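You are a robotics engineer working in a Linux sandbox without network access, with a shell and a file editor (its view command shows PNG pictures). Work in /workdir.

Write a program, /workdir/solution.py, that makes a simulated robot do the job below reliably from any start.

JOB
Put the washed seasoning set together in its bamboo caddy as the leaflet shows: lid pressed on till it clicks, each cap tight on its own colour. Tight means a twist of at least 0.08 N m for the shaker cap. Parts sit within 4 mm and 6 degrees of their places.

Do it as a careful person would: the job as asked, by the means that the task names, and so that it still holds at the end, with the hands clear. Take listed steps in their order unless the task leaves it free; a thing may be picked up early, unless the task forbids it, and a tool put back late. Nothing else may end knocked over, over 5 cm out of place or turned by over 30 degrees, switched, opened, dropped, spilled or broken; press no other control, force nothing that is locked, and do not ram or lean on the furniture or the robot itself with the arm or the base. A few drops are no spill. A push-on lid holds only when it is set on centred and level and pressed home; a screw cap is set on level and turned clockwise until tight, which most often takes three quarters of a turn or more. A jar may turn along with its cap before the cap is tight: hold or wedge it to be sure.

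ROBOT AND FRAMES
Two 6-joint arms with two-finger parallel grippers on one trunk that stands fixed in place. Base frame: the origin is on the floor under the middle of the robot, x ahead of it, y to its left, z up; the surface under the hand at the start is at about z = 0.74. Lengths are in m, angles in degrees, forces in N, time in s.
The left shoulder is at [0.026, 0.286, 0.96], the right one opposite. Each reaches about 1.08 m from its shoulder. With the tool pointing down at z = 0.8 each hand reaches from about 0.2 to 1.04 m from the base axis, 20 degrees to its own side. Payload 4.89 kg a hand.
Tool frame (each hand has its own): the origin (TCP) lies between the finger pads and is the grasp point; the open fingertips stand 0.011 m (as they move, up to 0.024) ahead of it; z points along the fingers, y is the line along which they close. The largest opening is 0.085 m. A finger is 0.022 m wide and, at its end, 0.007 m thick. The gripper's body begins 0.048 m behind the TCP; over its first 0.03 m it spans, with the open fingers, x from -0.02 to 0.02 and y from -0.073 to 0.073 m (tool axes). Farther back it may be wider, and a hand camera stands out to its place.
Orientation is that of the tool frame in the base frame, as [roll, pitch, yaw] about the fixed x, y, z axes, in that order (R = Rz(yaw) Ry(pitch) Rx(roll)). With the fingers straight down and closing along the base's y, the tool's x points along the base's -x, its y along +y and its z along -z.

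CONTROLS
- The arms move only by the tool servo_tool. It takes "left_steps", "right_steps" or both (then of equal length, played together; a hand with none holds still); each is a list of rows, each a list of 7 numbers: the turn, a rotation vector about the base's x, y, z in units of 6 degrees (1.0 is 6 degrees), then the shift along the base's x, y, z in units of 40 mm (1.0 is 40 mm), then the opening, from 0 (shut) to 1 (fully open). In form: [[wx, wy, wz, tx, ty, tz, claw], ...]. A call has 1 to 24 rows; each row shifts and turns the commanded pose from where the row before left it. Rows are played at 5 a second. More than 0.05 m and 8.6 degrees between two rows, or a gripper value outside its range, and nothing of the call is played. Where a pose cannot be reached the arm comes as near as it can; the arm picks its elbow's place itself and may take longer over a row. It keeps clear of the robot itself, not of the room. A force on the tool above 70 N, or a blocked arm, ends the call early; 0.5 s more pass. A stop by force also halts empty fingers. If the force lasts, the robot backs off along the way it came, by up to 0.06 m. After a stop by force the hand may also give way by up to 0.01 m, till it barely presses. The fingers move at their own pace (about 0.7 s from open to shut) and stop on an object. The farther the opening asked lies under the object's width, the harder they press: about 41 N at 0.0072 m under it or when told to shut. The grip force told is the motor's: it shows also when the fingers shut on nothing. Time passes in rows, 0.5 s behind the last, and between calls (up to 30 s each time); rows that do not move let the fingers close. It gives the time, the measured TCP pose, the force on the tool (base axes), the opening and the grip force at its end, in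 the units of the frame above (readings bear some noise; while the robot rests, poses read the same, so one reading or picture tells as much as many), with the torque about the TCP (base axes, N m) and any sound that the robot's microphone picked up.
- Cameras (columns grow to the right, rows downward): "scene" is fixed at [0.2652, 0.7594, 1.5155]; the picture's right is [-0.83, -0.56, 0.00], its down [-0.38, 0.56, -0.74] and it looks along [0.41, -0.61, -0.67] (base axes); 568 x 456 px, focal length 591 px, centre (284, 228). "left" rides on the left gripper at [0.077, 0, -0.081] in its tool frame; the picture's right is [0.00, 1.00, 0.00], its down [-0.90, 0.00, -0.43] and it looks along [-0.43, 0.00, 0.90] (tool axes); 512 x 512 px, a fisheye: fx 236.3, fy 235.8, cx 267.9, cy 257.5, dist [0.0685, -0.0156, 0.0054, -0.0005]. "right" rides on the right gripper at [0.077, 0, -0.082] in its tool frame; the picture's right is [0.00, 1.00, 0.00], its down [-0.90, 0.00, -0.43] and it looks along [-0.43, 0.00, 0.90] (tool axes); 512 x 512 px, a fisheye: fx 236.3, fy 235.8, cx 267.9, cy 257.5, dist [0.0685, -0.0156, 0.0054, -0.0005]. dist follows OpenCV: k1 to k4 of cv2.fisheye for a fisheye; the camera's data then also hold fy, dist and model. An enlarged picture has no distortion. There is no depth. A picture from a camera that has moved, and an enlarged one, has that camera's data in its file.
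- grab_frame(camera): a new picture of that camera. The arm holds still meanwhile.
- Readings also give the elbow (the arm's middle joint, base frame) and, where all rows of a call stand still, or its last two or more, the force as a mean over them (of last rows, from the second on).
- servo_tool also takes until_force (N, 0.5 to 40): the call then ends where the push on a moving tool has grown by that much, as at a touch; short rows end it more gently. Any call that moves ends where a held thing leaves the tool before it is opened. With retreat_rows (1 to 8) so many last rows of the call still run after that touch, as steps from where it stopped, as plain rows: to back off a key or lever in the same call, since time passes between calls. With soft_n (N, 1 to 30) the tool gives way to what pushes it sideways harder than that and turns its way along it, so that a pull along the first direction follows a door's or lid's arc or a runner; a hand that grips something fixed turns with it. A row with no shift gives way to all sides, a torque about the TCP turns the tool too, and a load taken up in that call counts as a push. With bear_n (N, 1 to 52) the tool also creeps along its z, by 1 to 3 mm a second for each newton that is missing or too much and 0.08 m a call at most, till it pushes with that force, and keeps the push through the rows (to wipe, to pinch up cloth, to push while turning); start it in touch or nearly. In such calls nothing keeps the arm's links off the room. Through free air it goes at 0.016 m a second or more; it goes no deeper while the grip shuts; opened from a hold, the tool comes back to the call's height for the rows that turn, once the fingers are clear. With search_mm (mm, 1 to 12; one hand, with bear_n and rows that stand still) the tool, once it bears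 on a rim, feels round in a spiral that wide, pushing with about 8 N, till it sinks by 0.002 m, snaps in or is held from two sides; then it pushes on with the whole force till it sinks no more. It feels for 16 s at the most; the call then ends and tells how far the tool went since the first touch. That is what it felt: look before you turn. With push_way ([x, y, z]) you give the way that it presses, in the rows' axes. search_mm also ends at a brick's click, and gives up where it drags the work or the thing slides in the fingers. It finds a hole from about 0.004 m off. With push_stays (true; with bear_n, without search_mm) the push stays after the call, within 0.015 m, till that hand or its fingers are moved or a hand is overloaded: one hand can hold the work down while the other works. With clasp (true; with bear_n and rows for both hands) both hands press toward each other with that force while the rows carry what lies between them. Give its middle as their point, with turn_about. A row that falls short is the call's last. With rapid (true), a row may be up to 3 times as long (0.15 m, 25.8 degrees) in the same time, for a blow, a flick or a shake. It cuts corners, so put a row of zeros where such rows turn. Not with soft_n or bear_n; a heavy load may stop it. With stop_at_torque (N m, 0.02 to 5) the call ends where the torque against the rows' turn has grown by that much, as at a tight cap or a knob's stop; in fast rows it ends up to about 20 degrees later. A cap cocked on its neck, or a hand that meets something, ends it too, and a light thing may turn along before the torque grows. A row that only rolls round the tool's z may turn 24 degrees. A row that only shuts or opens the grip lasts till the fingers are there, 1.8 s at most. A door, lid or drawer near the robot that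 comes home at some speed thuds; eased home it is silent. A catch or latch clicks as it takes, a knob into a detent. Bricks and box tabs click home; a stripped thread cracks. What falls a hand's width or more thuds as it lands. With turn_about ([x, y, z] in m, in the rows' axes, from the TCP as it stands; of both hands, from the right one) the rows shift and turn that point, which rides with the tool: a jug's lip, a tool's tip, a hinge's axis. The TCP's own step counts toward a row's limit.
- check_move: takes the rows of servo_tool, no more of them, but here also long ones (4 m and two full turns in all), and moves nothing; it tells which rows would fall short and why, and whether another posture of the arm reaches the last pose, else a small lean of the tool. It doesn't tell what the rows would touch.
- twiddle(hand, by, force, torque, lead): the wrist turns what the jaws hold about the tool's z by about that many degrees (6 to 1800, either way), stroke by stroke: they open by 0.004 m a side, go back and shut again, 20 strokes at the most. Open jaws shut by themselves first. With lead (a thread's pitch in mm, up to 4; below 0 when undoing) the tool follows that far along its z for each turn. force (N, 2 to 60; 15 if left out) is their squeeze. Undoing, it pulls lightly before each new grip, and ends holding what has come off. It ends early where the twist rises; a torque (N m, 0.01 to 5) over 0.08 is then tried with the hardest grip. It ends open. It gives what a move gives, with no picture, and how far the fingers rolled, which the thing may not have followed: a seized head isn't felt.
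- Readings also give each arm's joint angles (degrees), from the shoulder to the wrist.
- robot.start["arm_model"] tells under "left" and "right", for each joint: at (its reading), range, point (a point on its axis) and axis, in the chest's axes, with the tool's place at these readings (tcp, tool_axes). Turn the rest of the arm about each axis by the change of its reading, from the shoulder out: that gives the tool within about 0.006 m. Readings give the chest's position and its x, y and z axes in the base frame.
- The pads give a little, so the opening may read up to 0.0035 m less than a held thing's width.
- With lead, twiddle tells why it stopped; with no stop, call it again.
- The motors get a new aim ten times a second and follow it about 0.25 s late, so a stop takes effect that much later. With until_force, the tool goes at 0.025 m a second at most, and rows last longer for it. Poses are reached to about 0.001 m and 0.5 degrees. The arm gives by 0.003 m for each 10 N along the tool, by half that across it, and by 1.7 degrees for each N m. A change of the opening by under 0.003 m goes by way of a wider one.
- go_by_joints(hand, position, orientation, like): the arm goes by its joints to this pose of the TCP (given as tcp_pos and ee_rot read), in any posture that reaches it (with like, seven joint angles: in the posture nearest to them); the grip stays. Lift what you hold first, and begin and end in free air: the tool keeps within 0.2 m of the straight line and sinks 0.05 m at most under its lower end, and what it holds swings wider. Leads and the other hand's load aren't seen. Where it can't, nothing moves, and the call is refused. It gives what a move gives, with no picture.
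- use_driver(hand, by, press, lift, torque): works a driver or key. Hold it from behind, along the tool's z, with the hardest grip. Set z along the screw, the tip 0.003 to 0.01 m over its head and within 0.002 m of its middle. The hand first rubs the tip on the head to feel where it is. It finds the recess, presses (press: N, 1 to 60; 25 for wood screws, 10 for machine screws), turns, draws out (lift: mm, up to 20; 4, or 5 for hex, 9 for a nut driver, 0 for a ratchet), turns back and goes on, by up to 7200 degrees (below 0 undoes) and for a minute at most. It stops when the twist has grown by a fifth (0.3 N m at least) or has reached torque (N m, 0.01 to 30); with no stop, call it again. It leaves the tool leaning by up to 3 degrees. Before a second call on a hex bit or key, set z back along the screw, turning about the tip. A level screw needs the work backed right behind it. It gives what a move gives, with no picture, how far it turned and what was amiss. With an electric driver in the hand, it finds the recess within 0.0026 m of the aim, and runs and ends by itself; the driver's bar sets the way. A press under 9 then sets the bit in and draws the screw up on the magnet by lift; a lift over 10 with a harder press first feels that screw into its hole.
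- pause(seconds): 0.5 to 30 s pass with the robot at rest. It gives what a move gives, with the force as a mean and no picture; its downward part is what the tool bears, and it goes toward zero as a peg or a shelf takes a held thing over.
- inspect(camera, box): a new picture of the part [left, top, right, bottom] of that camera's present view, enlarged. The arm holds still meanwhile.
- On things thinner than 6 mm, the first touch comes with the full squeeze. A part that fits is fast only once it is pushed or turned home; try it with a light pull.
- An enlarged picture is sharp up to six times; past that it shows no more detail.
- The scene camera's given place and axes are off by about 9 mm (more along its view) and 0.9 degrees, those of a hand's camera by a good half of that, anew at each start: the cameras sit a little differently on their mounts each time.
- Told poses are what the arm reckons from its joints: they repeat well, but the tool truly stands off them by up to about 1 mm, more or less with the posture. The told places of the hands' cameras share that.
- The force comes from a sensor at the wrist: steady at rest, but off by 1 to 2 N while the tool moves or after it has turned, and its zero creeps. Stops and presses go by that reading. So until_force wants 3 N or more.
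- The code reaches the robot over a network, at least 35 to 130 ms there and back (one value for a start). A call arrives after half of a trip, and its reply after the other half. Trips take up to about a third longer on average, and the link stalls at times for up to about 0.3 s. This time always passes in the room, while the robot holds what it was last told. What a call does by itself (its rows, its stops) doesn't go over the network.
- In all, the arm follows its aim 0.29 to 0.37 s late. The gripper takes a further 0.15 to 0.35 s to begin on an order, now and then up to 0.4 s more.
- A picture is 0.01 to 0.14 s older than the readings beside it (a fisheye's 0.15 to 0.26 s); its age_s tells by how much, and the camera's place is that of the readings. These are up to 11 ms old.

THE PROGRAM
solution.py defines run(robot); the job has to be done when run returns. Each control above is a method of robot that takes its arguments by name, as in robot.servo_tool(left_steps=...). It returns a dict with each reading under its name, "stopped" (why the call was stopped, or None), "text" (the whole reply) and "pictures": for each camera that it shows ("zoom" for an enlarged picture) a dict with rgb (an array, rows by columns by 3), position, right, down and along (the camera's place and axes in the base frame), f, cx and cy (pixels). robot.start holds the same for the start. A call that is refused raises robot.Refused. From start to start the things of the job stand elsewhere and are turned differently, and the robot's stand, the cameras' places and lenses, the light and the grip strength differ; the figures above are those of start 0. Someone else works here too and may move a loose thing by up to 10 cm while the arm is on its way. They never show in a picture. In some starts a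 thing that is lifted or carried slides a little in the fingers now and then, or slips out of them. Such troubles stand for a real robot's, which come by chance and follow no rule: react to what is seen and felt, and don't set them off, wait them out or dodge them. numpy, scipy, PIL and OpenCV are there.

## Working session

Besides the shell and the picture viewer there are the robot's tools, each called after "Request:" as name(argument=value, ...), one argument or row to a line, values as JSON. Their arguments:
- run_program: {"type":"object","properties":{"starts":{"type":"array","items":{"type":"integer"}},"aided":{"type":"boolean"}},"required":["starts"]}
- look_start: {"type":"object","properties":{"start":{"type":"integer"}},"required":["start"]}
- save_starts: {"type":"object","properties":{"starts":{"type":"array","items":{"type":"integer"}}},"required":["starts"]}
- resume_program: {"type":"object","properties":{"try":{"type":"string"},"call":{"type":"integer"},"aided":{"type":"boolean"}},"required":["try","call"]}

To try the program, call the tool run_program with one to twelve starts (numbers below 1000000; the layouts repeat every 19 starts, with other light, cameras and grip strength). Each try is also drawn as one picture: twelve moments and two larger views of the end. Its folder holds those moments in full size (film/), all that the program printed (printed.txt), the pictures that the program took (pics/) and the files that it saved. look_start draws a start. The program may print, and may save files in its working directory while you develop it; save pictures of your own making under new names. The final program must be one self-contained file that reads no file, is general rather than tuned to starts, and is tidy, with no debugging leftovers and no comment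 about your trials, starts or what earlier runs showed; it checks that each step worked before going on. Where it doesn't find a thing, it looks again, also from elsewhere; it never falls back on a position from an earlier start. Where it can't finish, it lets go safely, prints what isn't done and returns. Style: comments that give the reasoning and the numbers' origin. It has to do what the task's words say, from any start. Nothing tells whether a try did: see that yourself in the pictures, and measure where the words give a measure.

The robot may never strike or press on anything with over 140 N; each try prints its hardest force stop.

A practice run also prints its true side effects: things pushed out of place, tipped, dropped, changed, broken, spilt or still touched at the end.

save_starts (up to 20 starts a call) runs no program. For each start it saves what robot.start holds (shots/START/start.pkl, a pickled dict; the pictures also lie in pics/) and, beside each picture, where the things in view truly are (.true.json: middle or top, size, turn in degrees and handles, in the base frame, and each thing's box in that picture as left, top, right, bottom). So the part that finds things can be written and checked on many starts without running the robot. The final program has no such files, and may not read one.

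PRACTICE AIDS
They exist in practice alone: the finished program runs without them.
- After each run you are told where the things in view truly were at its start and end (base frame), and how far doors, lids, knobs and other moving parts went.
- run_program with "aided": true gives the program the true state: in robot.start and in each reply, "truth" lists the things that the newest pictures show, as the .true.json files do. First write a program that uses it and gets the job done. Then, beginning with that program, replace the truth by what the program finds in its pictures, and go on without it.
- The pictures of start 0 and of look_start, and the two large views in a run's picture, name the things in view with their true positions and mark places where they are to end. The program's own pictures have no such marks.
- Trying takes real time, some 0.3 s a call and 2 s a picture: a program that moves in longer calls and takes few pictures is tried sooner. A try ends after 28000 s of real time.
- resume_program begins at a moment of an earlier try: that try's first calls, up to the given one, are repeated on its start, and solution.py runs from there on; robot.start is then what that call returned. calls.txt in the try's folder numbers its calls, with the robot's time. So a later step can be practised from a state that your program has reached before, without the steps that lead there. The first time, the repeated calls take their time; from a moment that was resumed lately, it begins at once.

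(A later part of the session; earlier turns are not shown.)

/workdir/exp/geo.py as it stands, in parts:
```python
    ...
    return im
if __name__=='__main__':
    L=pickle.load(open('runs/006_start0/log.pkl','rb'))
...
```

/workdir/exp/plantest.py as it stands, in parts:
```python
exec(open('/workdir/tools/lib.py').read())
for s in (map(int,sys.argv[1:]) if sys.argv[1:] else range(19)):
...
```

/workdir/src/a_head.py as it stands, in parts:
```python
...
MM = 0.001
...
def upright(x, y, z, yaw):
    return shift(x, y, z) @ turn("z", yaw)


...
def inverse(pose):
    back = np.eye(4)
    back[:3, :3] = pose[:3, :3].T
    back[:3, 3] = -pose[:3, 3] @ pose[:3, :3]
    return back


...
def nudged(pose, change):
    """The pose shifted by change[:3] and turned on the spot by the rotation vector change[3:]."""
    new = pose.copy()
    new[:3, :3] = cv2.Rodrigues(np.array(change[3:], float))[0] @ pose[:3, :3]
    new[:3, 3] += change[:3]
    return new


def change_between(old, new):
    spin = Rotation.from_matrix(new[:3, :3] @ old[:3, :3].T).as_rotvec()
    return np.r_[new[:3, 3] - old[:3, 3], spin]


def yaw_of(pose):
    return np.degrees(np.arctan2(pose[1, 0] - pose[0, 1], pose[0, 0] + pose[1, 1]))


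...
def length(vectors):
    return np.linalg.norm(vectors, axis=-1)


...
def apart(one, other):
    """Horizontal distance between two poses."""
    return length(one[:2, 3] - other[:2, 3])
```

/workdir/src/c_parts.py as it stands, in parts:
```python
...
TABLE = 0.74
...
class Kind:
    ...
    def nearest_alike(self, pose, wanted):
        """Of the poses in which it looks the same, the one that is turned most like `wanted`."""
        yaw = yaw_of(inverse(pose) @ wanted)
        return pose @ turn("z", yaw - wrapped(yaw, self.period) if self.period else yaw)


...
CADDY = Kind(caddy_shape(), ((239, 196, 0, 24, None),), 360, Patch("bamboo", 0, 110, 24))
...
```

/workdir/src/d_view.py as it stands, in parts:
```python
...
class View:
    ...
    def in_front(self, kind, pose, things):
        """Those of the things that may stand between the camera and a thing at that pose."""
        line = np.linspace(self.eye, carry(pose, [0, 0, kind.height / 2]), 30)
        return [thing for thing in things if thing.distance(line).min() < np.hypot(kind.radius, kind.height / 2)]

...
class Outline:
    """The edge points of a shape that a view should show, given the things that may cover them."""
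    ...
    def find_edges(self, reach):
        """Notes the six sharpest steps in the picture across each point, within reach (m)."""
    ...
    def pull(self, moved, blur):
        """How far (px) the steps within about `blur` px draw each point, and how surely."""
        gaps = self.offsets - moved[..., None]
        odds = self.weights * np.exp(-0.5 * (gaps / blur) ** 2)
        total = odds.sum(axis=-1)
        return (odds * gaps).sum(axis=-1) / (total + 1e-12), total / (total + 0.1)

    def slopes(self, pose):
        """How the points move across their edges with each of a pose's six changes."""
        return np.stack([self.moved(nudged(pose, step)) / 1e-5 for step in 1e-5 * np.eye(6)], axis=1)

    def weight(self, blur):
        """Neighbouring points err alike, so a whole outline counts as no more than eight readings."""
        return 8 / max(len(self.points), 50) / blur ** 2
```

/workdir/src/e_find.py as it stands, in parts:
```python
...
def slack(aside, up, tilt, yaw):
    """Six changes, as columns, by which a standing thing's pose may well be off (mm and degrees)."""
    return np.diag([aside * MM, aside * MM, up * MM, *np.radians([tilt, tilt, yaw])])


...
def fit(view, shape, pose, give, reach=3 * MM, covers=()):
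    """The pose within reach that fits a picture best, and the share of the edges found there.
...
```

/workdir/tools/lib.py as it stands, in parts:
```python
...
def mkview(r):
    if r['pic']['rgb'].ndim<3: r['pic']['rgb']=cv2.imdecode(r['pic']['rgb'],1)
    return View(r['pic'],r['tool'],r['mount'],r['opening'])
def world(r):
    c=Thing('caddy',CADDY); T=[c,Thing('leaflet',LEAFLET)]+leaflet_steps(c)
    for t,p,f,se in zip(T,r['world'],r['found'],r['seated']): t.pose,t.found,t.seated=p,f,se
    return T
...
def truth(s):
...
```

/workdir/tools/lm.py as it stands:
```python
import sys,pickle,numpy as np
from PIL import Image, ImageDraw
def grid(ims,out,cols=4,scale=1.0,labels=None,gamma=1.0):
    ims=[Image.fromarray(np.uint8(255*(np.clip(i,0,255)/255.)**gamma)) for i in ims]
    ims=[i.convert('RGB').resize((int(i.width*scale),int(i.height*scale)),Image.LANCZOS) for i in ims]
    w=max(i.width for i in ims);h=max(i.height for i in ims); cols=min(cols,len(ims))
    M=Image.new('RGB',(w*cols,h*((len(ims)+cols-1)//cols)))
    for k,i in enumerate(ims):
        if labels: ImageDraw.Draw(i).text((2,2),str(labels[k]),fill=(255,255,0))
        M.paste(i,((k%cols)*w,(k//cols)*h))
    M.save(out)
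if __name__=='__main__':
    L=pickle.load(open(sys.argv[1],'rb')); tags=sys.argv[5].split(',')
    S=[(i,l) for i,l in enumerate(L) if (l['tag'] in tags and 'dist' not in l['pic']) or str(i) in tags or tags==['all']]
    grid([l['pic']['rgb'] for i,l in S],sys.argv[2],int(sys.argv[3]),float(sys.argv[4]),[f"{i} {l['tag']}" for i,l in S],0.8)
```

```bash
cd /workdir && cat src/i_job.py src/z_dev.py tools/lib.py build.sh
```

```text
# ---------------------------------------------------------------- the job

TIGHT = 0.15        # N m: the 0.08 asked for, with room for the sensor's noise of 0.03
PITCH = 2.7 * MM
PUSH_DOWN = {"push_way": [0, 0, -1], "may_stop": True}


class Job(Scene):
    def __init__(self, robot):
        super().__init__(robot)
        self.area = None        # the table between the parts' first places, where one may be set down
        self.missed = 0         # how often the present part has met something above its seat

    def assemble(self):
        """Does the next step that is due, again and again. After a trouble it backs off and looks anew."""
        troubles = collections.Counter()
        while True:
            part = next((part for part in self.parts if not part.seated), None)
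            try:
                self.find_missing()
                if self.area is None:
                    self.area = cv2.convexHull(np.float32([each.pose[:2, 3] for each in self.parts]))[:, 0]
                if part:
                    self.bring(part)
                elif self.review():
                    return
            except Trouble as trouble:
                print(f"Trouble: {trouble}.")
                note("TROUBLE", trouble)  #dev
                self.back_off()
            troubles[part] += 1
            if troubles[part] > 10:
                raise GiveUp("ten tries at one step have failed")

    def bring(self, part):
        """Carries a part to its seat, or to a place on the way."""
        thing = self.carried.thing if self.carried else part
        others = self.others(thing)
        goals = free_seats(self.arms, thing, others) if thing is part else []
        transfer = plan(self.arms, thing, goals, others, self.area, self.carried)
        if transfer is None:
            raise GiveUp(f"no hand can bring the {thing.name} to its place")
        note("PLAN", thing.name, transfer.arm.side, transfer.grasp.lean, transfer.grasp.grip.width, transfer.seat is not None, round(transfer.cost))  #dev
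        if not transfer.arm.calibrated:
            self.calibrate(transfer.arm)
        if not self.carried:
            self.take(transfer)
        self.carried = transfer
        self.put(transfer)

    def take(self, transfer):
        thing, arm, grasp = transfer.thing, transfer.arm, transfer.grasp
        clear = shift(z=self.lift_clear(thing, thing.pose @ grasp.tool, grasp))
        arm.claw = grasp.opened
        self.travel(arm, shift(z=0.012) @ clear @ thing.pose @ grasp.tool)
        self.check_around(arm, thing.pose[:3, 3], [thing])
        self.confirm(arm, thing)
        tool = thing.pose @ grasp.tool
        if not arm.reaches(tool) or crowding(tool, grasp.opened, self.others(thing)) == np.inf:
            raise Trouble(f"the {thing.name} needs another grasp")
        arm.move(clear @ tool)
        if arm.feel(tool, 5):
            raise Trouble(f"the fingers met something at the {thing.name}")
        arm.set_claw(0)
        note("grip", arm.opening, arm.readings[arm.side + "_grip_force"], arm.force)  #dev
        if not arm.grips(grasp.grip.width):
            arm.set_claw(max(grasp.opened, arm.opening + 8))
            raise Trouble(f"the fingers missed the {thing.name}")
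        transfer.grasp = replace(grasp, tool=inverse(thing.pose) @ arm.pose)
        self.carried, self.missed = transfer, 0
        arm.rise(0.02, 0.008)

    @staticmethod
    def lift_clear(thing, tool, grasp):
        """How far the open hand has to rise from this pose till it is 5 mm above the thing."""
        return thing.hull[:, 2].max() - carry(tool, hand_points(grasp.opened))[:, 2].min() + 5 * MM

    def measure_load(self, transfer):
        """Sees how the part lies in the fingers. Between flat pads it can slide two ways and pivot."""
        thing, arm, grasp = transfer.thing, transfer.arm, transfer.grasp
        if not arm.grips(grasp.grip.width):
            raise Trouble(f"the {thing.name} has slipped out")
        points = thing.kind.shape.points
        points = carry(arm.pose @ inverse(grasp.tool), points[length(points) < 0.095])
        best = None, 0.0
        for slide, pivot in ((1.2, 1), (6, 8), (12, 25)):
            view = arm.look(np.concatenate([points + slide * MM * way for way in (*np.eye(3), *-np.eye(3))]))
            before, axes = view.tool @ inverse(grasp.tool), view.tool[:3, :3]
            pads = carry(view.tool, [0, 0, (fingertip(grasp.grip.width) - 8) * MM])
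            spins = axes * np.radians([0.7, pivot, 0.7])
            give = np.block([[axes * [slide * MM, 0.6 * MM, slide * MM], np.cross(spins.T, before[:3, 3] - pads).T],
                             [np.zeros((3, 3)), spins]])
            pose, share = fit(view, thing.kind.shape, before, give, (2 + 1.5 * slide) * MM)
            thing.pose = before  #dev
            show("held", thing, view, pose, share)  #dev
            if share > best[1] + 0.04:
                best = inverse(thing.kind.nearest_alike(pose, before)) @ view.tool, share
            if best[1] > 0.8:
                break
        if best[1] < FOUND:
            raise Trouble(f"the {thing.name} can't be made out in the hand")
        transfer.grasp = replace(grasp, tool=best[0])
        thing.pose = arm.pose @ inverse(best[0])

    def put(self, transfer):
        thing, arm, seat = transfer.thing, transfer.arm, transfer.seat
        entry = 0.0 if seat is None else thing.depth
        self.travel(arm, shift(z=entry + 0.022) @ transfer.goal @ transfer.grasp.tool)
        if seat is None:
            self.check_around(arm, transfer.goal[:3, 3], [thing])
        # One camera sees both the part and what it goes into, so most of the camera's errors cancel.
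        self.measure_load(transfer)
        if seat is not None:
            self.confirm(arm, thing.base, transfer.goal[:3, 3])
            transfer.goal = thing.base.pose @ seat
        tool = transfer.goal @ transfer.grasp.tool
        change = change_between(arm.aim, tool)
        if length(change[:2]) > 0.012 or length(change[3:]) > np.radians(6) or not arm.reaches(tool):
            raise Trouble(f"the {thing.name} has to be lined up anew")
        if self.missed > 1:
            # A second look alone hasn't helped: try 1 mm to each side in turn.
            tool = shift(*carry(turn("z", 90 * self.missed), [MM, 0, 0])) @ tool
        arm.move(shift(z=entry + 0.01) @ tool)
        touched = arm.feel(shift(z=-8 * MM) @ tool)
        high = arm.pose[2, 3] - tool[2, 3]
        note("down", touched, _d(tool, arm.pose), arm.force)  #dev
        if not arm.grips(transfer.grasp.grip.width):
            raise Trouble(f"the {thing.name} has slipped out")
        # Every rim that a part can catch on is at least 5 mm above its seat.
        if not touched or high > thing.proud * (seat is not None) + 2.6 * MM:
            self.missed += 1
            raise Trouble(f"the {thing.name} stopped {high / MM:.0f} mm above its place")
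        thing.pose = transfer.goal
        if seat is not None and thing.kind is LID:
            self.press_home(arm)
        if seat is not None and thing.kind is CAP:
            self.screw_on(transfer)
        self.let_go(transfer)

    def let_go(self, transfer):
        """Opens the hand, draws it off, and checks where the part has come to rest."""
        thing, arm, grasp = transfer.thing, transfer.arm, transfer.grasp
        arm.set_claw(grasp.opened)
        self.carried = None
        arm.rise(self.lift_clear(thing, arm.pose, grasp) + 0.025)
        arm.settle()
        pose = self.measure(arm, thing, slack(2, 2, 1.5, 3))
        if pose is None:
            self.lose(thing)
        thing.pose = pose
        if thing.rests_at(upright(*pose[:2, 3], transfer.goal[2, 3], yaw_of(pose))):
            thing.pose = upright(*pose[:2, 3], transfer.goal[2, 3], yaw_of(pose))
        if transfer.seat is not None:
            if not thing.rests_at(transfer.goal):
                raise Trouble(f"the {thing.name} doesn't sit right")
            thing.pose, thing.seated = thing.kind.nearest_alike(thing.pose, thing.base.pose), True

    def press_home(self, arm):
        """Presses the lid down by its knob until it is heard to snap, which takes under 20 N."""
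        for force in (26, 38, 50):
            heard = arm.play([arm.aim] * 8, bear_n=force, **PUSH_DOWN)["text"]
            note("press", force, arm.pose[:3, 3], arm.force)  #dev
            snapped = "snap" in heard or "click" in heard
            if snapped:
                break
        # The push outlasts the call, so it is eased off before the fingers open.
        arm.play([arm.aim] * 6, bear_n=1, **PUSH_DOWN)
        arm.aim = arm.pose
        if not snapped:
            self.missed += 1
            raise Trouble("the lid did not click")

    def screw_on(self, transfer):
        """Turns a cap till it is tight. Its square pocket keeps the shaker from turning along."""
        arm, centre = transfer.arm, (transfer.arm.aim @ inverse(transfer.grasp.tool))[:3, 3]
        others, height = self.others(transfer.thing), arm.pose[2, 3]

        def way(step):
            return stroke(arm, arm.aim, transfer.grasp.opened, centre, step, others)

        def swing(poses, **options):
            before = arm.pose
            reply = arm.play(poses, **options)
            angle = -np.degrees(change_between(before, arm.pose)[5])
            note("screw", round(turned + angle), (arm.pose[:3, 3] - [*centre[:2], height]).round(4), arm.force, arm.twist)  #dev
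            return angle, bool(reply["stopped"])

        turned, at_rest = 0.0, arm.twist
        while turned < 2 * THREAD:
            if len(way(-STROKE_STEP)) < 3:
                arm.set_claw(transfer.grasp.opened)
                arm.aim = arm.pose
                sunk = min(PITCH * turned / 360, transfer.thing.proud)
                arm.move(shift(z=height - sunk - arm.pose[2, 3]) @ arm.aim)
                arm.play(way(STROKE_STEP))
                at_rest = arm.twist
                arm.set_claw(0)
                if not arm.grips(transfer.grasp.grip.width):
                    raise Trouble(f"the {transfer.thing.name} has come off its neck")
            # Two rows of each stroke are kept back for the test below.
            rest = np.clip(TIGHT - (arm.twist - at_rest), 0.07, TIGHT)
            angle, stopped = swing(way(-STROKE_STEP)[:-2][:22], bear_n=3, stop_at_torque=float(rest), **PUSH_DOWN)
            turned += angle
            if stopped:
                # A stop lets the twist go. The cap is tight if a slow turn meets the full twist again at once.
                angle, stopped = swing([swung(arm.aim, centre, -1.5 * row) for row in range(1, 11)],
                                       stop_at_torque=TIGHT - 0.02, may_stop=True)
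                turned += angle
                if stopped:
                    # The shaker has turned by 4 degrees into its pocket's walls; this sets it straight again.
                    swing([swung(arm.aim, centre, angle) for angle in (2, 4)])
                    return
        raise Trouble(f"the {transfer.thing.name} does not get tight")

    def back_off(self):
        """After a trouble: notes a part that was lost, and lifts the hands straight up out of the work."""
        if self.carried and not self.carried.arm.grips(self.carried.grasp.grip.width):
            self.carried.thing.found = False
            self.carried = None
        for arm in self.arms:
            lift = TABLE + 0.17 - arm.aim[2, 3]
            if lift > 0:
                with contextlib.suppress(Trouble):
                    arm.rise(lift)
                    arm.settle()

    def review(self):
        """A last look from above. Parts that don't sit right after all are due again."""
        arm = self.look_down(*self.caddy.pose[:2, 3] + [0, 0.0])
        self.confirm(arm, self.caddy)
        for part in self.parts:
            pose = self.measure(arm, part, slack(2, 1, 1, 3))
            if pose is not None:
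                part.pose = pose
            note("review", part.name, pose is not None and any(part.rests_at(part.base.pose @ seat) for seat in part.seats))  #dev
        return True

    def leave(self):
        """Sets down what a hand still holds and takes both hands away."""
        with contextlib.suppress(Trouble, GiveUp):
            if self.carried:
                self.bring(None)
        for arm in self.arms:
            with contextlib.suppress(Trouble):
                self.park(arm)


def run(robot):
    job = Job(robot)
    _STATE["job"] = job  #dev
    try:
        job.assemble()
    except GiveUp as reason:
        undone = ", ".join(part.name for part in job.parts if not part.seated)
        print(f"Stopped, since {reason}. Not in place: {undone or 'nothing'}.")
    job.leave()


# ======================================================================== DEV ONLY
import pickle, time, traceback
_LOG = open("log.txt", "w")
_VIEWS = []
_STATE = {"n": 0, "t": 0, "truth": None}
np.set_printoptions(suppress=True, linewidth=200)


def note(*a):
    print(f"[{_STATE['n']} {_STATE['t']:.0f}s]", *a, file=_LOG, flush=True)


def _d(a, b):
    return (change_between(a, b) * [1e3, 1e3, 1e3, 57.3, 57.3, 57.3]).round(1)


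def show(tag, thing, view, pose, share):
    ref = inverse(view.tool) if tag == "held" else np.eye(4)
    note(f"  v{len(_VIEWS)}", tag, thing.name, "%.2f" % share, "F" if "dist" in view.lens else "", _d(ref @ thing.pose, ref @ pose) if thing.pose is not None and tag not in ("seek", "wide") else (pose[:3, 3].round(3).tolist(), round(yaw_of(pose))))
    job = _STATE["job"]
    pic = dict(view.lens)
    pic["rgb"] = cv2.imencode(".png", np.uint8(pic["rgb"]))[1]
    _VIEWS.append(dict(tag=tag, name=thing.name, index=job.things.index(thing), pic=pic, tool=view.tool, mount=view.mount, opening=view.opening,
                       pose=pose, prior=thing.pose, share=share, world=[t.pose for t in job.things], found=[t.found for t in job.things], seated=[t.seated for t in job.things],
                       mounts=[a.mount for a in job.arms], n=_STATE["n"]))


class _Spy:
    def __init__(self, robot):
        self._robot, self.start, self.Refused = robot, robot.start, robot.Refused

    def __getattr__(self, name):
        def call(**kw):
            r = getattr(self._robot, name)(**kw)
            _STATE["n"] += 1
            _STATE["t"] = r.get("t", _STATE["t"])
            odd = [k for k in r["text"].split("\n") if not k.startswith(("left_", "right_", "t:", "chest", "left joints", "right joints", "taken")) and "times" not in k and "as much as was asked" not in k]
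            if odd:
                note("   !", name, odd)
            return r
        return call


_run = run


def run(robot):
    t0 = time.time()
    try:
        _run(_Spy(robot))
    except Exception:
        note(traceback.format_exc())
        print("CRASH", traceback.format_exc()[-300:])
    note("END real %.0f cpu %.0f" % (time.time() - t0, time.process_time()))
    pickle.dump(_VIEWS, open("views.pkl", "wb"))
import pickle,json,sys,time,types,glob,os
sys.path.insert(0,'/workdir/tools')
for f in sorted(glob.glob('/workdir/src/[a-y]_*.py')): exec(compile(open(f).read(),f,'exec'))
from lm import grid
np.set_printoptions(suppress=True,linewidth=200,precision=3)
def note(*a): pass
def mkview(r):
    if r['pic']['rgb'].ndim<3: r['pic']['rgb']=cv2.imdecode(r['pic']['rgb'],1)
    return View(r['pic'],r['tool'],r['mount'],r['opening'])
def world(r):
    c=Thing('caddy',CADDY); T=[c,Thing('leaflet',LEAFLET)]+leaflet_steps(c)
    for t,p,f,se in zip(T,r['world'],r['found'],r['seated']): t.pose,t.found,t.seated=p,f,se
    return T
def overlay(view,items,scale=2,gamma=0.8,covers=()):
    im=np.uint8(255*(np.clip(view.rgb,0,255)/255)**gamma)
    im=cv2.resize(im,None,fx=scale,fy=scale,interpolation=cv2.INTER_CUBIC)
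    for shape,pose,col in items:
        try: o=Outline(view,shape,pose,covers)
        except Exception as e: print(e); continue
        for p in o.pixels:
            cv2.circle(im,tuple(int(round(v*16)) for v in (p+0.5)*scale-0.5),16,col,-1,cv2.LINE_AA,4)
    return im
def D(a,b): return (change_between(a,b)*[1e3,1e3,1e3,57.3,57.3,57.3]).round(1)
NAMES={'tub':'clear tub','dipper':'little dipper','lid':'tub lid','green shaker':'peppercorn shaker','yellow shaker':'cumin shaker','red shaker':'chilli shaker','green cap':'shaker cap','yellow cap':'shaker cap','red cap':'shaker cap','caddy':'bamboo caddy'}
def truth(s):
    s%=19; T={}
    for c in ('scene','left','right'):
        for t in json.load(open(f'/workdir/shots/{s}/pics/000_{c}.true.json'))['things']: T[(t['name'],tuple(t['centre']))]=t
    T=list(T.values())
    if s==8: T.append(dict(name='bamboo caddy',centre=[0.89,0.047,0.752],yaw=-90))
    if s==16: T.append(dict(name='bamboo caddy',centre=[0.84,0.047,0.752],yaw=-90))
    return T
#!/bin/bash
# ./build.sh dev|final [extra.py] -> solution.py ; lines ending in #dev are dropped from the final build
cd /workdir
if [ "$1" = dev ]; then cat src/[a-z]_*.py > solution.py; else cat src/[a-y]_*.py | grep -v '#dev$' > solution.py; fi
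[ -n "$2" ] && cat $2 >> solution.py; python3 -c "import ast;ast.parse(open('solution.py').read())"
```

```bash
cd /workdir && ls runs/010_start38 runs/010_start38/* | head -40; cut -c1-220 runs/010_start55/log.txt | head -150
```

```text
runs/010_start38/calls.txt
runs/010_start38/film.png
runs/010_start38/log.txt
runs/010_start38/printed.txt
runs/010_start38/solution.py
runs/010_start38/views.pkl

runs/010_start38:
calls.txt
film
film.png
log.txt
pics
printed.txt
solution.py
views.pkl

runs/010_start38/film:
00_0s.png
01_38s.png
02_81s.png
03_118s.png
04_171s.png
05_247s.png
06_345s.png
07_483s.png
08_668s.png
09_783s.png
10_921s.png
11_1027s.png

runs/010_start38/pics:
000_left.json
000_left.png
000_right.json
000_right.png
000_scene.json
000_scene.png
006_left.json
006_left.png
[5 9s]   v0 wide caddy 0.00 F ([0.0, 0.0, 0.0], 0)
[6 9s]   v1 seek caddy 0.95  ([0.795, 0.043, 0.736], -90)
[9 17s]   v2 cal caddy 0.88  [-4.2 -1.  -3.6  0.1 -0.  -0. ]
[12 22s]   v3 cal caddy 0.91 F [ 1.9  4.4 -3.6  0.1  0.  -0.1]
[15 28s]   v4 cal caddy 0.91  [-3.2 11.8 -3.6  0.1  0.  -0. ]
[18 33s]   v5 cal caddy 0.90 F [-10.4   6.4  -3.6   0.2  -0.1  -0.1]
[18 33s]     misses [[0.0, -0.1, 0.0, 0.2, -0.1, 0.0], [-0.2, 0.0, 0.0, 0.1, 0.0, -0.0], [0.1, 0.2, -0.0, 0.1, 0.0, 0.0], [0.0, -0.1, -0.1, 0.2, -0.1, -0.1]]
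[18 33s] mount left [ 5.  -3.6 -3.6 -0.   0.   0.3] 0.00021230922722210668
[22 42s]   v6 leaf leaflet 0.96 F ([0.992, 0.039, 0.737], 2)
[25 48s]   v7 wide caddy 0.00 F ([0.0, 0.0, 0.0], 0)
[26 48s]   v8 seek tub 0.87  ([0.806, 0.296, 0.74], -11)
[27 48s]   v9 seek dipper well 0.97  ([0.616, 0.124, 0.741], 15)
[28 48s]   v10 seek corner cup 0.85  ([0.632, -0.022, 0.74], -83)
[29 48s]   v11 seek corner cup 0.27  ([1.028, -0.014, 0.74], 161)
[30 48s]   v12 seek dipper 0.82  ([0.934, 0.125, 0.741], 161)
[31 48s]   v13 seek seal frame 0.91  ([0.619, 0.293, 0.74], 11)
[32 48s]     hues 137.16342
[32 48s]   v14 seek green cap 0.96  ([0.539, -0.12, 0.741], 0)
[33 48s]     hues 41.501915
[33 48s]   v15 seek yellow cap 0.97  ([0.633, 0.055, 0.739], 0)
[36 65s]   v16 wide caddy 0.00 F ([0.0, 0.0, 0.0], 0)
[37 65s]   v17 seek lid 1.00  ([0.773, 0.493, 0.74], 34)
[42 84s]   v18 cal caddy 0.87  [-5.5  4.4 -9.6  0.2  0.1 -0.3]
[45 90s]   v19 cal caddy 0.93 F [  2.7   3.1 -10.5   0.3  -0.   -0.3]
[48 95s]   v20 cal caddy 0.93  [  3.   -5.3 -10.3   0.1  -0.2  -0.3]
[51 100s]   v21 cal caddy 0.91 F [ -5.5  -4.3 -10.7  -0.1  -0.1  -0.4]
[51 100s]     misses [[-0.2, -0.1, 0.8, 0.1, -0.0, 0.0], [-0.1, -0.1, -0.1, 0.1, 0.1, 0.0], [0.3, -0.2, -0.2, 0.2, 0.0, 0.0], [-0.0, 0.4, -0.5, 0.1, -0.2, -0.1]]
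[51 100s] mount right [  4.8   0.5 -10.6   0.    0.2   0. ] 0.0007949158731510915
[55 110s]   v22 wide caddy 0.00 F ([0.0, 0.0, 0.0], 0)
[56 110s]   v23 seek corner cup 0.96  ([0.83, -0.348, 0.739], 115)
[57 110s]   v24 seek corner cup 0.92  ([0.62, -0.115, 0.74], -165)
[58 110s]   v25 seek corner cup 0.50  ([1.034, -0.129, 0.74], -179)
[59 110s]   v26 seek corner cup 0.39  ([1.004, -0.047, 0.741], -167)
[60 110s]     hues 114.318375
[60 110s]   v27 seek red shaker 0.80  ([0.837, -0.229, 0.739], 1)
[61 110s]     hues -71.060715
[61 110s]   v28 seek red shaker 0.35  ([1.012, -0.146, 0.744], 0)
[62 110s]     hues 41.44828
[62 110s]   v29 seek red shaker 0.79  ([0.74, -0.223, 0.739], -33)
[63 110s]     hues 1.3052444
[63 110s]   v30 seek red cap 0.97  ([0.718, -0.327, 0.738], 0)
[66 121s]   v31 wide caddy 0.00 F ([0.0, 0.0, 0.0], 0)
[67 121s]   v32 seek corner cup 0.81  ([0.56, -0.281, 0.74], 17)
[68 121s]   v33 seek red shaker 0.82  ([0.715, -0.402, 0.739], 22)
[69 121s]     hues 15.584137
[69 121s]   v34 seek red shaker 0.45  ([0.692, -0.664, 0.739], -27)
[74 137s]   v35 wide caddy 0.00 F ([0.0, 0.0, 0.0], 0)
[75 137s]     hues 18.23133
[75 137s]   v36 seek red shaker 0.45  ([0.658, 0.807, 0.741], -18)
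[76 137s]     hues -109.40285
[76 137s]   v37 seek red shaker 0.47  ([0.416, 0.33, 0.739], 50)
[79 143s]   v38 wide caddy 0.00 F ([0.0, 0.0, 0.0], 0)
[82 149s]   v39 wide caddy 0.00 F ([0.0, 0.0, 0.0], 0)
[87 161s]   v40 wide caddy 0.00 F ([0.0, 0.0, 0.0], 0)
[88 161s]     hues 5.508049
[88 161s]   v41 seek red shaker 0.79  ([0.713, -0.403, 0.739], 22)
[88 161s] PLAN tub left 0 2.7 True 1
[94 173s]   v42 meas tub 0.73  [ 0.1 -0.5  0.1 -0.   0.   0.1]
[97 179s] grip 2.8 32.0 [0.3 0.3 0.1]
[101 186s]   v43 held tub 0.63  [-0.3  0.6  0.3 -0.5 -0.1 -0.1]
[102 186s]   v44 held tub 0.73  [-0.3  0.7  0.2 -0.5 -0.1 -0.1]
[103 186s]   v45 held tub 0.76  [-0.4  0.6  0.2 -0.5 -0.1 -0.2]
[104 186s]   v46 meas caddy 0.85  [ 2.1  0.6 -0.1 -0.   0.   0.4]
[106 190s] down True [-0.2 -0.1  0.2 -0.1  0.1  0. ] [ 0.1 -0.3 -1.4]
[110 194s]   v47 meas tub 0.75  [-0.3  0.9  0.3  0.   0.3 -0.2]
[110 194s] PLAN dipper well left 0 29.5 True 1
[114 199s]   v48 meas dipper well 0.99  [ 0.2  0.8  0.4 -0.   0.  -0.1]
[117 204s] grip 29.3 37.2 [ 0.  -0.5  0.4]
[121 210s]   v49 held dipper well 0.94  [ 0.2  1.1 -0.8 -0.3  0.   0.1]
[122 210s]   v50 meas tub 0.83  [-0.   0.2  0.  -0.   0.  -0. ]
[124 216s] down True [-0.  -0.1  4.6  0.1 -0.2  0.1] [-0.1  0.4 -1.1]
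[124 216s] TROUBLE the dipper well stopped 5 mm above its place
[126 220s] PLAN dipper well left 0 29.5 True 0
[129 222s]   v51 held dipper well 0.94  [ 0.1  0.  -0.1 -0.   0.  -0. ]
[130 222s]   v52 meas tub 0.82  [ 0.1 -0.2  0.2 -0.   0.   0. ]
[132 228s] down True [ 0.1 -0.3  4.6  0.1 -0.1  0.1] [ 0.2 -0.3 -0.7]
[132 228s] TROUBLE the dipper well stopped 5 mm above its place
[134 232s] PLAN dipper well left 0 29.5 True 0
[137 234s]   v53 held dipper well 0.94  [ 0.  0. -0.  0. -0. -0.]
[138 234s]   v54 meas tub 0.84  [ 0.  -0.4  0.1 -0.   0.   0. ]
[140 240s] down True [ 0.7  0.2  0.9 -0.2  0.2 -0.4] [ 0.3 -0.4  0.3]
[144 245s]   v55 meas dipper well 0.98  [-0.6 -0.4  0.5 -0.   0.5 -0.4]
[144 245s] PLAN corner cup right 0 3 True 1
[150 257s]   v56 meas corner cup 0.94  [-1.9 -0.   0.1  0.1 -0.  -0.5]
[153 262s] grip 2.8 31.7 [0.2 0.3 0.4]
[157 268s]   v57 held corner cup 0.91  [ 1.   0.  -0.5  0.2 -0.6  0.5]
[158 268s]   v58 meas tub 0.86  [-2.2 -0.1  0.1  0.1 -0.  -0.6]
[160 272s] down True [ 0.4 -0.3 42.   0.3  0.3  0.1] [ 0.3 -0.4  0.7]
[160 272s] TROUBLE the corner cup stopped 42 mm above its place
[162 276s] PLAN corner cup right 0 3 True 2
[165 281s]   v59 held corner cup 0.91  [-0.1 -0.1 -0.  -0.  -0.1 -0. ]
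[166 281s]   v60 meas tub 0.86  [ 0.4 -1.  -0.2 -0.  -0.2  0. ]
[168 287s] down True [ 0.4  0.4  0.7  0.   0.2 -0. ] [0.9 0.3 0.4]
[172 292s]   v61 meas corner cup 0.95  [-0.3  0.  -0.1  0.  -0.5 -0.2]
[172 292s] PLAN corner cup right 0 3 True 2
[176 298s]   v62 meas corner cup 0.92  [ 2.  -0.4  0.1  0.1 -0.   0.1]
[179 302s] grip 2.8 31.3 [ 0.1 -0.2 -0.3]
[183 310s]   v63 held corner cup 0.94  [ 1.3 -0.3 -0.4  0.1 -0.5  0.1]
[184 310s]   v64 meas tub 0.96  [-1.1 -0.4 -0.2  0.   0.1 -0.2]
[186 316s] down True [ 0.5 -0.3  0.7  0.  -0.3 -0.1] [ 0.  -0.6  1.1]
[190 321s]   v65 meas corner cup 0.92  [-0.2  1.1  0.2  0.2 -0.1 -0.3]
[190 321s] PLAN corner cup left 0 3 True 2
[197 336s]   v66 meas corner cup 0.92  [ 1.7 -2.2  0.3  0.  -0.   0.6]
[200 341s] grip 2.8 31.7 [ 0.1 -0.5  0.1]
[204 348s]   v67 held corner cup 0.93  [-1.5  1.5 -1.1 -0.2 -0.3  0.1]
[205 348s]   v68 meas tub 0.91  [ 2.   1.2  0.1  0.  -0.1  0.5]
[207 354s] down True [0.2 0.6 1.2 0.1 0.1 0.1] [0.2 0.  0.6]
[211 359s]   v69 meas corner cup 0.96  [ 0.7  1.4  0.6 -0.3 -0.3  0.2]
[211 359s] PLAN corner cup left 0 3 True 1
[215 364s]   v70 meas corner cup 0.94  [ 1.9 -1.6  0.4  0.  -0.   0.4]
[218 369s] grip 2.8 31.6 [-0.2 -0.5 -0.1]
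[222 377s]   v71 held corner cup 0.90  [-0.1  0.2 -0.9 -0.2 -0.2 -0.1]
[223 377s]   v72 meas tub 0.96  [-0.1  1.1  0.2 -0.   0.   0.1]
[225 383s] down True [ 0.6 -0.1  0.6  0.2 -0.2 -0.3] [ 0.2 -0.4  0.8]
[229 388s]   v73 meas corner cup 0.89  [ 0.8  0.  -0.1  0.2 -0.1 -0.2]
[229 388s] PLAN dipper left -5 9.7 False 15
[233 394s]   v74 meas dipper 0.97  [ 0.1  0.3  0.1  0.  -0.   3.5]
[236 399s] grip 9.9 37.1 [ 0.1 -0.3  0.5]
[241 407s]   v75 held dipper 0.74  [-0.5  0.6 -0.5 -0.2 -0.3 -0. ]
[242 407s]   v76 held dipper 0.74  [ 0.7  0.6 -3.3 -0.8 -1.8 -0.1]
[243 407s]   v77 held dipper 0.82  [ 1.2  0.6 -4.5 -0.8 -2.4 -0.1]
[245 410s] down True [ 0.5 -0.7  4.6  0.1  0.   0.3] [ 0.5 -0.4  0.4]
[245 410s] TROUBLE the dipper stopped 5 mm above its place
[247 414s] PLAN dipper left -5 9.7 False 15
[251 420s]   v78 held dipper 0.76  [-0.   0.1  0.  -0.2 -0.   0. ]
[252 420s]   v79 held dipper 0.77  [-0.1  0.1  0.2 -0.3  0.1  0. ]
[253 420s]   v80 held dipper 0.77  [-0.2  0.2  0.5 -0.2  0.2 -0. ]
[255 423s] down True [-0.4  0.   4.7 -0.1 -0.1 -0.3] [-0.1 -0.6  1. ]
[255 423s] TROUBLE the dipper stopped 5 mm above its place
[257 426s] PLAN dipper left -5 9.7 False 15
[261 432s]   v81 held dipper 0.77  [ 0.  0. -0. -0. -0.  0.]
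[262 432s]   v82 held dipper 0.75  [-0.1  0.1  0.2 -0.2  0.2  0. ]
[263 432s]   v83 held dipper 0.78  [-0.2  0.1  0.6 -0.2  0.3  0. ]
[265 435s] down True [-0.1  0.6  4.7 -0.4  0.2  0.2] [0.3 0.  0.6]
[265 435s] TROUBLE the dipper stopped 5 mm above its place
[267 439s] PLAN dipper left -5 9.7 False 15
[271 445s]   v84 held dipper 0.74  [-0.  0. -0. -0.  0.  0.]
[272 445s]   v85 held dipper 0.75  [-0.1  0.1  0.2 -0.1  0.2  0. ]
[273 445s]   v86 held dipper 0.72  [-0.2  0.   0.5 -0.1  0.3 -0. ]
[275 448s] down True [-0.2 -0.5  4.7  0.3 -0.1  0.2] [-0.2 -1.1  0.7]
[275 448s] TROUBLE the dipper stopped 5 mm above its place
[277 452s] PLAN dipper left -5 9.7 False 15
[281 458s]   v87 held dipper 0.76  [-0.   0.   0.  -0.1 -0.   0. ]
[282 458s]   v88 held dipper 0.75  [-0.   0.   0.  -0.1  0.   0. ]
[283 458s]   v89 held dipper 0.77  [-0.1  0.   0.3 -0.1  0.2  0. ]
[285 461s] down True [ 0.2  0.3  4.8 -0.1 -0.  -0.2] [ 0.1 -0.2  0.6]
[285 461s] TROUBLE the dipper stopped 5 mm above its place
[287 464s] PLAN dipper left -5 9.7 False 15
[291 471s]   v90 held dipper 0.75  [-0.  0.  0. -0.  0.  0.]
[292 471s]   v91 held dipper 0.75  [-0.  0.  0. -0.  0.  0.]
```

```bash
cd /workdir && python3 -c "
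import json
for t in json.load(open('shots/17/pics/000_scene.true.json'))['things']: print(t)
" | cut -c1-220; cat runs/010_start55/pics/000_left.json; ls runs/010_start55/pics | wc -l; ls runs/010_start55/pics | head -30 | tr '\n' ' '; sed -n 1,12p runs/010_start55/calls.txt | cut -c1-200; grep -n "def fit_together" -A60 /tmp/src_008/e_*.py | head -90
```

```text
{'name': 'clear tub', 'centre': [0.805, 0.296, 0.776], 'size': [0.14, 0.14, 0.072], 'yaw': 79.0, 'tilt': 0, 'foot_top_z': [0.74, 0.812], 'box': [231, 153, 284, 198]}
{'name': 'dipper well', 'centre': [0.615, 0.124, 0.763], 'size': [0.029, 0.029, 0.046], 'yaw': 105.0, 'tilt': 0, 'foot_top_z': [0.74, 0.786], 'box': [219, 209, 233, 230]}
{'name': 'corner cup', 'centre': [0.631, -0.022, 0.765], 'size': [0.065, 0.065, 0.05], 'yaw': -83.0, 'tilt': 0, 'foot_top_z': [0.74, 0.79], 'box': [240, 226, 269, 258]}
{'name': 'corner cup', 'centre': [0.833, -0.348, 0.765], 'size': [0.065, 0.065, 0.05], 'yaw': 116.0, 'tilt': 0, 'foot_top_z': [0.74, 0.79], 'box': [370, 268, 403, 306]}
{'name': 'corner cup', 'centre': [0.622, -0.117, 0.765], 'size': [0.065, 0.065, 0.05], 'yaw': -165.0, 'tilt': 0, 'foot_top_z': [0.74, 0.79], 'box': [250, 247, 285, 280]}
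{'name': 'corner cup', 'centre': [0.561, -0.284, 0.765], 'size': [0.065, 0.065, 0.05], 'yaw': 17.0, 'tilt': 0, 'foot_top_z': [0.74, 0.79], 'box': [259, 288, 298, 325]}
{'name': 'little dipper', 'centre': [0.932, 0.125, 0.77], 'size': [0.02, 0.02, 0.06], 'yaw': 165.0, 'tilt': 0, 'foot_top_z': [0.74, 0.8], 'box': [316, 181, 323, 200]}
{'name': 'seal frame', 'centre': [0.619, 0.293, 0.745], 'size': [0.144, 0.144, 0.01], 'yaw': -79.0, 'tilt': 0, 'foot_top_z': [0.74, 0.75], 'box': [174, 181, 235, 214]}
{'name': 'chilli shaker', 'centre': [0.716, -0.403, 0.78], 'size': [0.042, 0.042, 0.081], 'yaw': -68.0, 'tilt': 0, 'foot_top_z': [0.74, 0.821], 'box': [349, 294, 373, 330]}
{'name': 'cumin shaker', 'centre': [0.742, -0.224, 0.78], 'size': [0.042, 0.042, 0.081], 'yaw': -122.0, 'tilt': 0, 'foot_top_z': [0.74, 0.821], 'box': [320, 250, 338, 282]}
{'name': 'peppercorn shaker', 'centre': [0.839, -0.229, 0.78], 'size': [0.042, 0.042, 0.081], 'yaw': -89.0, 'tilt': 0, 'foot_top_z': [0.74, 0.821], 'box': [350, 241, 372, 273]}
{'name': 'tub lid', 'centre': [0.772, 0.493, 0.756], 'size': [0.14, 0.14, 0.033], 'yaw': -146.0, 'tilt': 0, 'foot_top_z': [0.74, 0.773], 'box': [196, 147, 249, 172]}
{'name': 'shaker cap', 'centre': [0.721, -0.327, 0.748], 'size': [0.037, 0.037, 0.017], 'yaw': -109.0, 'tilt': 0, 'foot_top_z': [0.74, 0.757], 'box': [336, 294, 352, 309]}
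{'name': 'shaker cap', 'centre': [0.633, 0.055, 0.748], 'size': [0.037, 0.037, 0.017], 'yaw': -84.0, 'tilt': 0, 'foot_top_z': [0.74, 0.757], 'box': [236, 228, 248, 240]}
{'name': 'shaker cap', 'centre': [0.537, -0.121, 0.748], 'size': [0.037, 0.037, 0.017], 'yaw': -128.0, 'tilt': 0, 'foot_top_z': [0.74, 0.757], 'box': [232, 271, 247, 285]}
{'name': 'bamboo caddy', 'centre': [0.79, 0.047, 0.752], 'size': [0.239, 0.196, 0.024], 'yaw': -90.0, 'tilt': 0, 'foot_top_z': [0.74, 0.764], 'box': [244, 190, 343, 253]}
{"position": [0.6323, 0.2877, 1.0816], "right": [-0.0001, 1.0, 0.0003], "down": [0.9026, -0.0001, 0.4306], "along": [0.4306, 0.0002, -0.9026], "f": 236.3, "cx": 267.9, "cy": 257.5, "fy": 235.8, "dist": [0.0685, -0.0156, 0.0054, -0.0005], "model": "fisheye", "age_s": 0.221}266
000_left.json 000_left.png 000_right.json 000_right.png 000_scene.json 000_scene.png 006_left.json 006_left.png 007_zoom.json 007_zoom.png 011_zoom.json 011_zoom.png 015_left.json 015_left.png 019_zoom.json 019_zoom.png 023_left.json 023_left.png 028_left.json 028_left.png 032_left.json 032_left.png 033_zoom.json 033_zoom.png 034_zoom.json 034_zoom.png 035_zoom.json 035_zoom.png 037_zoom.json 037_zoom.png 1 2.6 s servo_tool
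2 3.7 s pause
3 7.9 s servo_tool
4 8.9 s pause
5 9.0 s grab_frame
6 12.9 s inspect
7 16.0 s servo_tool
8 17.0 s pause
9 17.1 s inspect
10 21.4 s servo_tool
11 22.5 s pause
12 22.5 s grab_frame
```

```bash
mkdir -p /workdir/exp && cd /workdir && cat > exp/bundle.py <<'EOF'
exec(open('/workdir/tools/lib.py').read())
LOOSE=slack(10,10,3,5)
def sight(view,kind,pose,covers):
    p,share=fit(view,kind.shape,pose,slack(1,1,0.3,1),1.5*MM,covers)
    for it in range(3):
        o=Outline(view,kind.shape,p,covers)
        if len(o.points)<25: return None
        o.find_edges(0.8*MM); S=o.slopes(p); fin=max(0.2*MM*o.scale,0.7)
        d=np.zeros(6)
        for k in range(12):
            g,s=o.pull(S@d,fin); W=S.T*s*o.weight(fin); H=W@S
            P=np.linalg.inv(LOOSE)**2
            d=d+np.linalg.solve(H+P,W@g-P@d)
        p=nudged(p,d)
    return p,H,np.mean(s>0.5)
def load(s,run='010'):
    R=pickle.load(open(f'/workdir/runs/{run}_start{s}/views.pkl','rb'))
    moved=set(); out=[]
    for i,r in enumerate(R):
        if r['tag']=='held': moved.add(r['index'])
        if r['tag'] not in('seek','cal','meas') or r['share']<0.75: continue
        T=world(r); th=T[r['index']]
        if r['tag']=='meas' and r['index'] in moved: continue
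        side=int(np.argmin([np.abs(m-r['mount']).max() for m in r['mounts']]))
        v=mkview(r)
        cov=v.in_front(th.kind,r['pose'],[t for t in T if t.found and apart(t.pose,r['pose'])>0.02 ])
        x=sight(v,th.kind,r['pose'],cov)
        if x is None: continue
        tr=min(truth(s),key=lambda t:length(np.array(t['centre'][:2])-r['pose'][:2,3]))
        if length(np.array(tr['centre'][:2])-r['pose'][:2,3])>(0.02 if th.kind is CADDY and r['tag']!='meas' else 0.006): continue
        tp=th.kind.nearest_alike(upright(*tr['centre'][:2],TABLE,tr['yaw']),x[0])
        if abs(yaw_of(inverse(tp)@x[0]))>8: continue
        out.append(dict(i=i,tag=r['tag'],name=th.name,side=side,tool=v.tool,mount=r['mount'],seen=inverse(v.pose)@x[0],H=x[1],share=x[2],true=tp,key=tuple(tr['centre'])))
    return out,[ [r['mounts'][k] for r in (R[0],R[-1])] for k in (0,1)]
if __name__=='__main__':
    for s in map(int,sys.argv[2:]):
        pickle.dump(load(s,sys.argv[1]),open(f'/tmp/sight_{s}.pkl','wb'))
EOF
export OMP_NUM_THREADS=1 OPENBLAS_NUM_THREADS=1; (python3 exp/bundle.py 010 38 39 & python3 exp/bundle.py 010 53 55; wait)
cat > exp/bundle2.py <<'EOF'
exec(open('/workdir/tools/lib.py').read())
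def solve(S,told,use_truth,armn=(0.3,0.3,0.05,0.05)):
    keys=sorted({x['key'] for x in S}); 
    Ws=[np.linalg.cholesky(np.linalg.inv(np.linalg.inv(x['H']+np.linalg.inv(slack(30,30,10,30))**2)+slack(*armn)**2)).T for x in S]
    def miss(v):
        m=nudged(told,v[:6]); 
        return np.array([change_between(nudged(x['true'],np.r_[v[6+3*keys.index(x['key']):8+3*keys.index(x['key'])],0,0,0,v[8+3*keys.index(x['key'])]]),x['tool']@m@x['seen']) for x in S])
    def f(v):
        pr=np.tile([0.3*MM,0.3*MM,np.radians(0.3)] if use_truth else [0.05,0.05,0.3],len(keys))
        return np.r_[np.concatenate([W@m for W,m in zip(Ws,miss(v))]),v[:6]/np.diag(slack(5,5,0.6,0.6)),v[6:]/pr]
    r=least_squares(f,np.zeros(6+3*len(keys)),x_scale='jac')
    sd=np.sqrt(np.diag(np.linalg.inv(r.jac.T@r.jac)))[:6]
    return r.x[:6]*K,sd*K,miss(r.x)*K
K=np.array([1e3]*3+[57.3]*3)
if __name__=='__main__':
  np.set_printoptions(precision=2)
  for s in (38,39,53,55):
    S,M=pickle.load(open(f'/tmp/sight_{s}.pkl','rb'))
    for side in (0,1):
        A=[x for x in S if x['side']==side]; told,used=M[side]
        print(s,side,len(A),'used',change_between(told,used)*K)
        m,sd,ms=solve(A,told,True); print('    all+truth',m,sd)
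        if s==55 and side==1:
            for x,e in zip(A,ms): print('       ',x['i'],x['tag'],x['name'],e)
        m,sd,ms=solve(A,told,False); print('    all      ',m,sd)
        m,sd,ms=solve([x for x in A if x['tag']=='cal'],told,False); print('    cal      ',m,sd)
EOF
python3 exp/bundle2.py
```

```text
38 0 21 used [  4.28   2.35 -10.69  -0.22  -0.03  -0.01]
    all+truth [  4.4    0.41 -10.5   -0.51  -0.13  -0.18] [0.21 0.22 0.15 0.04 0.03 0.04]
    all       [  4.74   1.29 -10.43  -0.36  -0.09  -0.18] [0.27 0.29 0.16 0.05 0.05 0.05]
    cal       [  3.49   1.39 -11.04  -0.4    0.13   0.02] [1.11 1.04 0.61 0.17 0.21 0.34]
38 1 17 used [ 6.98  1.58 -8.17  0.09 -0.07  0.35]
    all+truth [ 7.68  2.09 -7.83  0.22 -0.14  0.2 ] [0.29 0.25 0.18 0.04 0.05 0.05]
    all       [ 7.15  1.92 -8.01  0.24 -0.05  0.1 ] [0.38 0.32 0.19 0.06 0.06 0.06]
    cal       [ 6.47  2.25 -8.36  0.25  0.03  0.22] [1.13 1.06 0.62 0.18 0.21 0.34]
39 0 29 used [-0.29  1.79 -7.48  0.16 -0.05 -0.08]
    all+truth [ 1.74  0.1  -6.77 -0.04 -0.45  0.03] [0.2  0.24 0.12 0.04 0.03 0.03]
    all       [ 1.19  1.33 -6.96  0.08 -0.27 -0.03] [0.27 0.33 0.13 0.05 0.04 0.05]
    cal       [-0.04  1.82 -7.49  0.18 -0.09 -0.09] [1.1  1.01 0.58 0.17 0.21 0.33]
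39 1 11 used [-2.6   7.21  2.34 -0.09  0.16  0.17]
    all+truth [-2.34  6.06  2.58 -0.11  0.15 -0.12] [0.45 0.42 0.24 0.07 0.07 0.05]
    all       [-2.92  6.62  2.45 -0.12  0.24 -0.11] [0.6  0.62 0.29 0.1  0.1  0.12]
    cal       [-2.8   6.7   2.27 -0.16  0.2   0.1 ] [1.   0.99 0.53 0.16 0.19 0.43]
53 0 21 used [-1.41  2.02 -5.94 -0.18 -0.07  0.35]
    all+truth [-0.98  0.84 -5.29 -0.35 -0.11  0.45] [0.21 0.24 0.14 0.04 0.03 0.03]
    all       [-1.11  0.76 -5.36 -0.39 -0.09  0.49] [0.3  0.35 0.16 0.06 0.05 0.07]
    cal       [-1.56  1.38 -5.95 -0.29 -0.04  0.31] [1.09 0.99 0.57 0.16 0.21 0.33]
53 1 15 used [  3.4   -3.14 -10.81   0.06   0.24   0.48]
    all+truth [  3.76  -2.8  -10.22  -0.03   0.12   0.77] [0.28 0.29 0.19 0.05 0.05 0.05]
    all       [  2.95  -3.21 -10.53  -0.02   0.3    0.71] [0.38 0.43 0.2  0.07 0.07 0.09]
    cal       [  2.76  -2.72 -11.14   0.18   0.37   0.26] [0.87 0.94 0.54 0.14 0.16 0.47]
55 0 18 used [ 4.98 -3.58 -3.64 -0.02  0.03  0.29]
    all+truth [ 6.08 -3.99 -3.06  0.   -0.14  0.31] [0.26 0.26 0.17 0.04 0.04 0.04]
    all       [ 5.33 -3.61 -3.31 -0.02 -0.    0.38] [0.38 0.41 0.2  0.07 0.07 0.1 ]
    cal       [ 4.63 -3.66 -3.79 -0.03  0.1   0.29] [1.07 1.03 0.59 0.17 0.21 0.34]
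55 1 14 used [  4.81   0.51 -10.59   0.03   0.22   0.03]
    all+truth [  3.79  -0.83 -10.82   0.02   0.48  -0.42] [0.35 0.37 0.21 0.06 0.05 0.05]
        18 cal caddy [-0.01  0.73 -0.28  0.28 -0.02  0.05]
        19 cal caddy [ 0.17 -0.67 -0.46  0.16 -0.16  0.07]
        20 cal caddy [-0.69 -0.11 -0.71 -0.02 -0.07 -0.01]
        21 cal caddy [-0.81  0.96 -0.86  0.04 -0.17 -0.09]
        23 seek corner cup [ 0.4  -0.57 -0.82 -0.17 -0.14 -0.15]
        24 seek corner cup [-0.4  -0.11  0.01  0.07  0.02  0.05]
        27 seek red shaker [-0.21 -0.15 -0.88  0.11  0.07  0.25]
        29 seek red shaker [-0.15  0.18 -1.03  0.25  0.01 -0.26]
        30 seek red cap [-0.21 -0.75 -1.31 -0.57 -0.49  0.46]
        32 seek corner cup [-0.71  0.58 -0.87  0.25 -0.07 -0.01]
        33 seek red shaker [ 0.07 -0.03 -0.54 -0.1  -0.15  0.14]
        41 seek red shaker [-0.2   0.13 -0.35  0.06  0.   -0.03]
        56 meas corner cup [-0.16  0.11  0.35  0.28 -0.16 -0.16]
        62 meas corner cup [-0.11  0.56  0.35  0.42 -0.07 -0.05]
    all       [  3.54  -0.36 -10.95  -0.03   0.5   -0.39] [0.44 0.58 0.23 0.08 0.06 0.08]
    cal       [  3.53   0.38 -11.24   0.03   0.48  -0.1 ] [1.15 1.05 0.61 0.18 0.21 0.33]
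```

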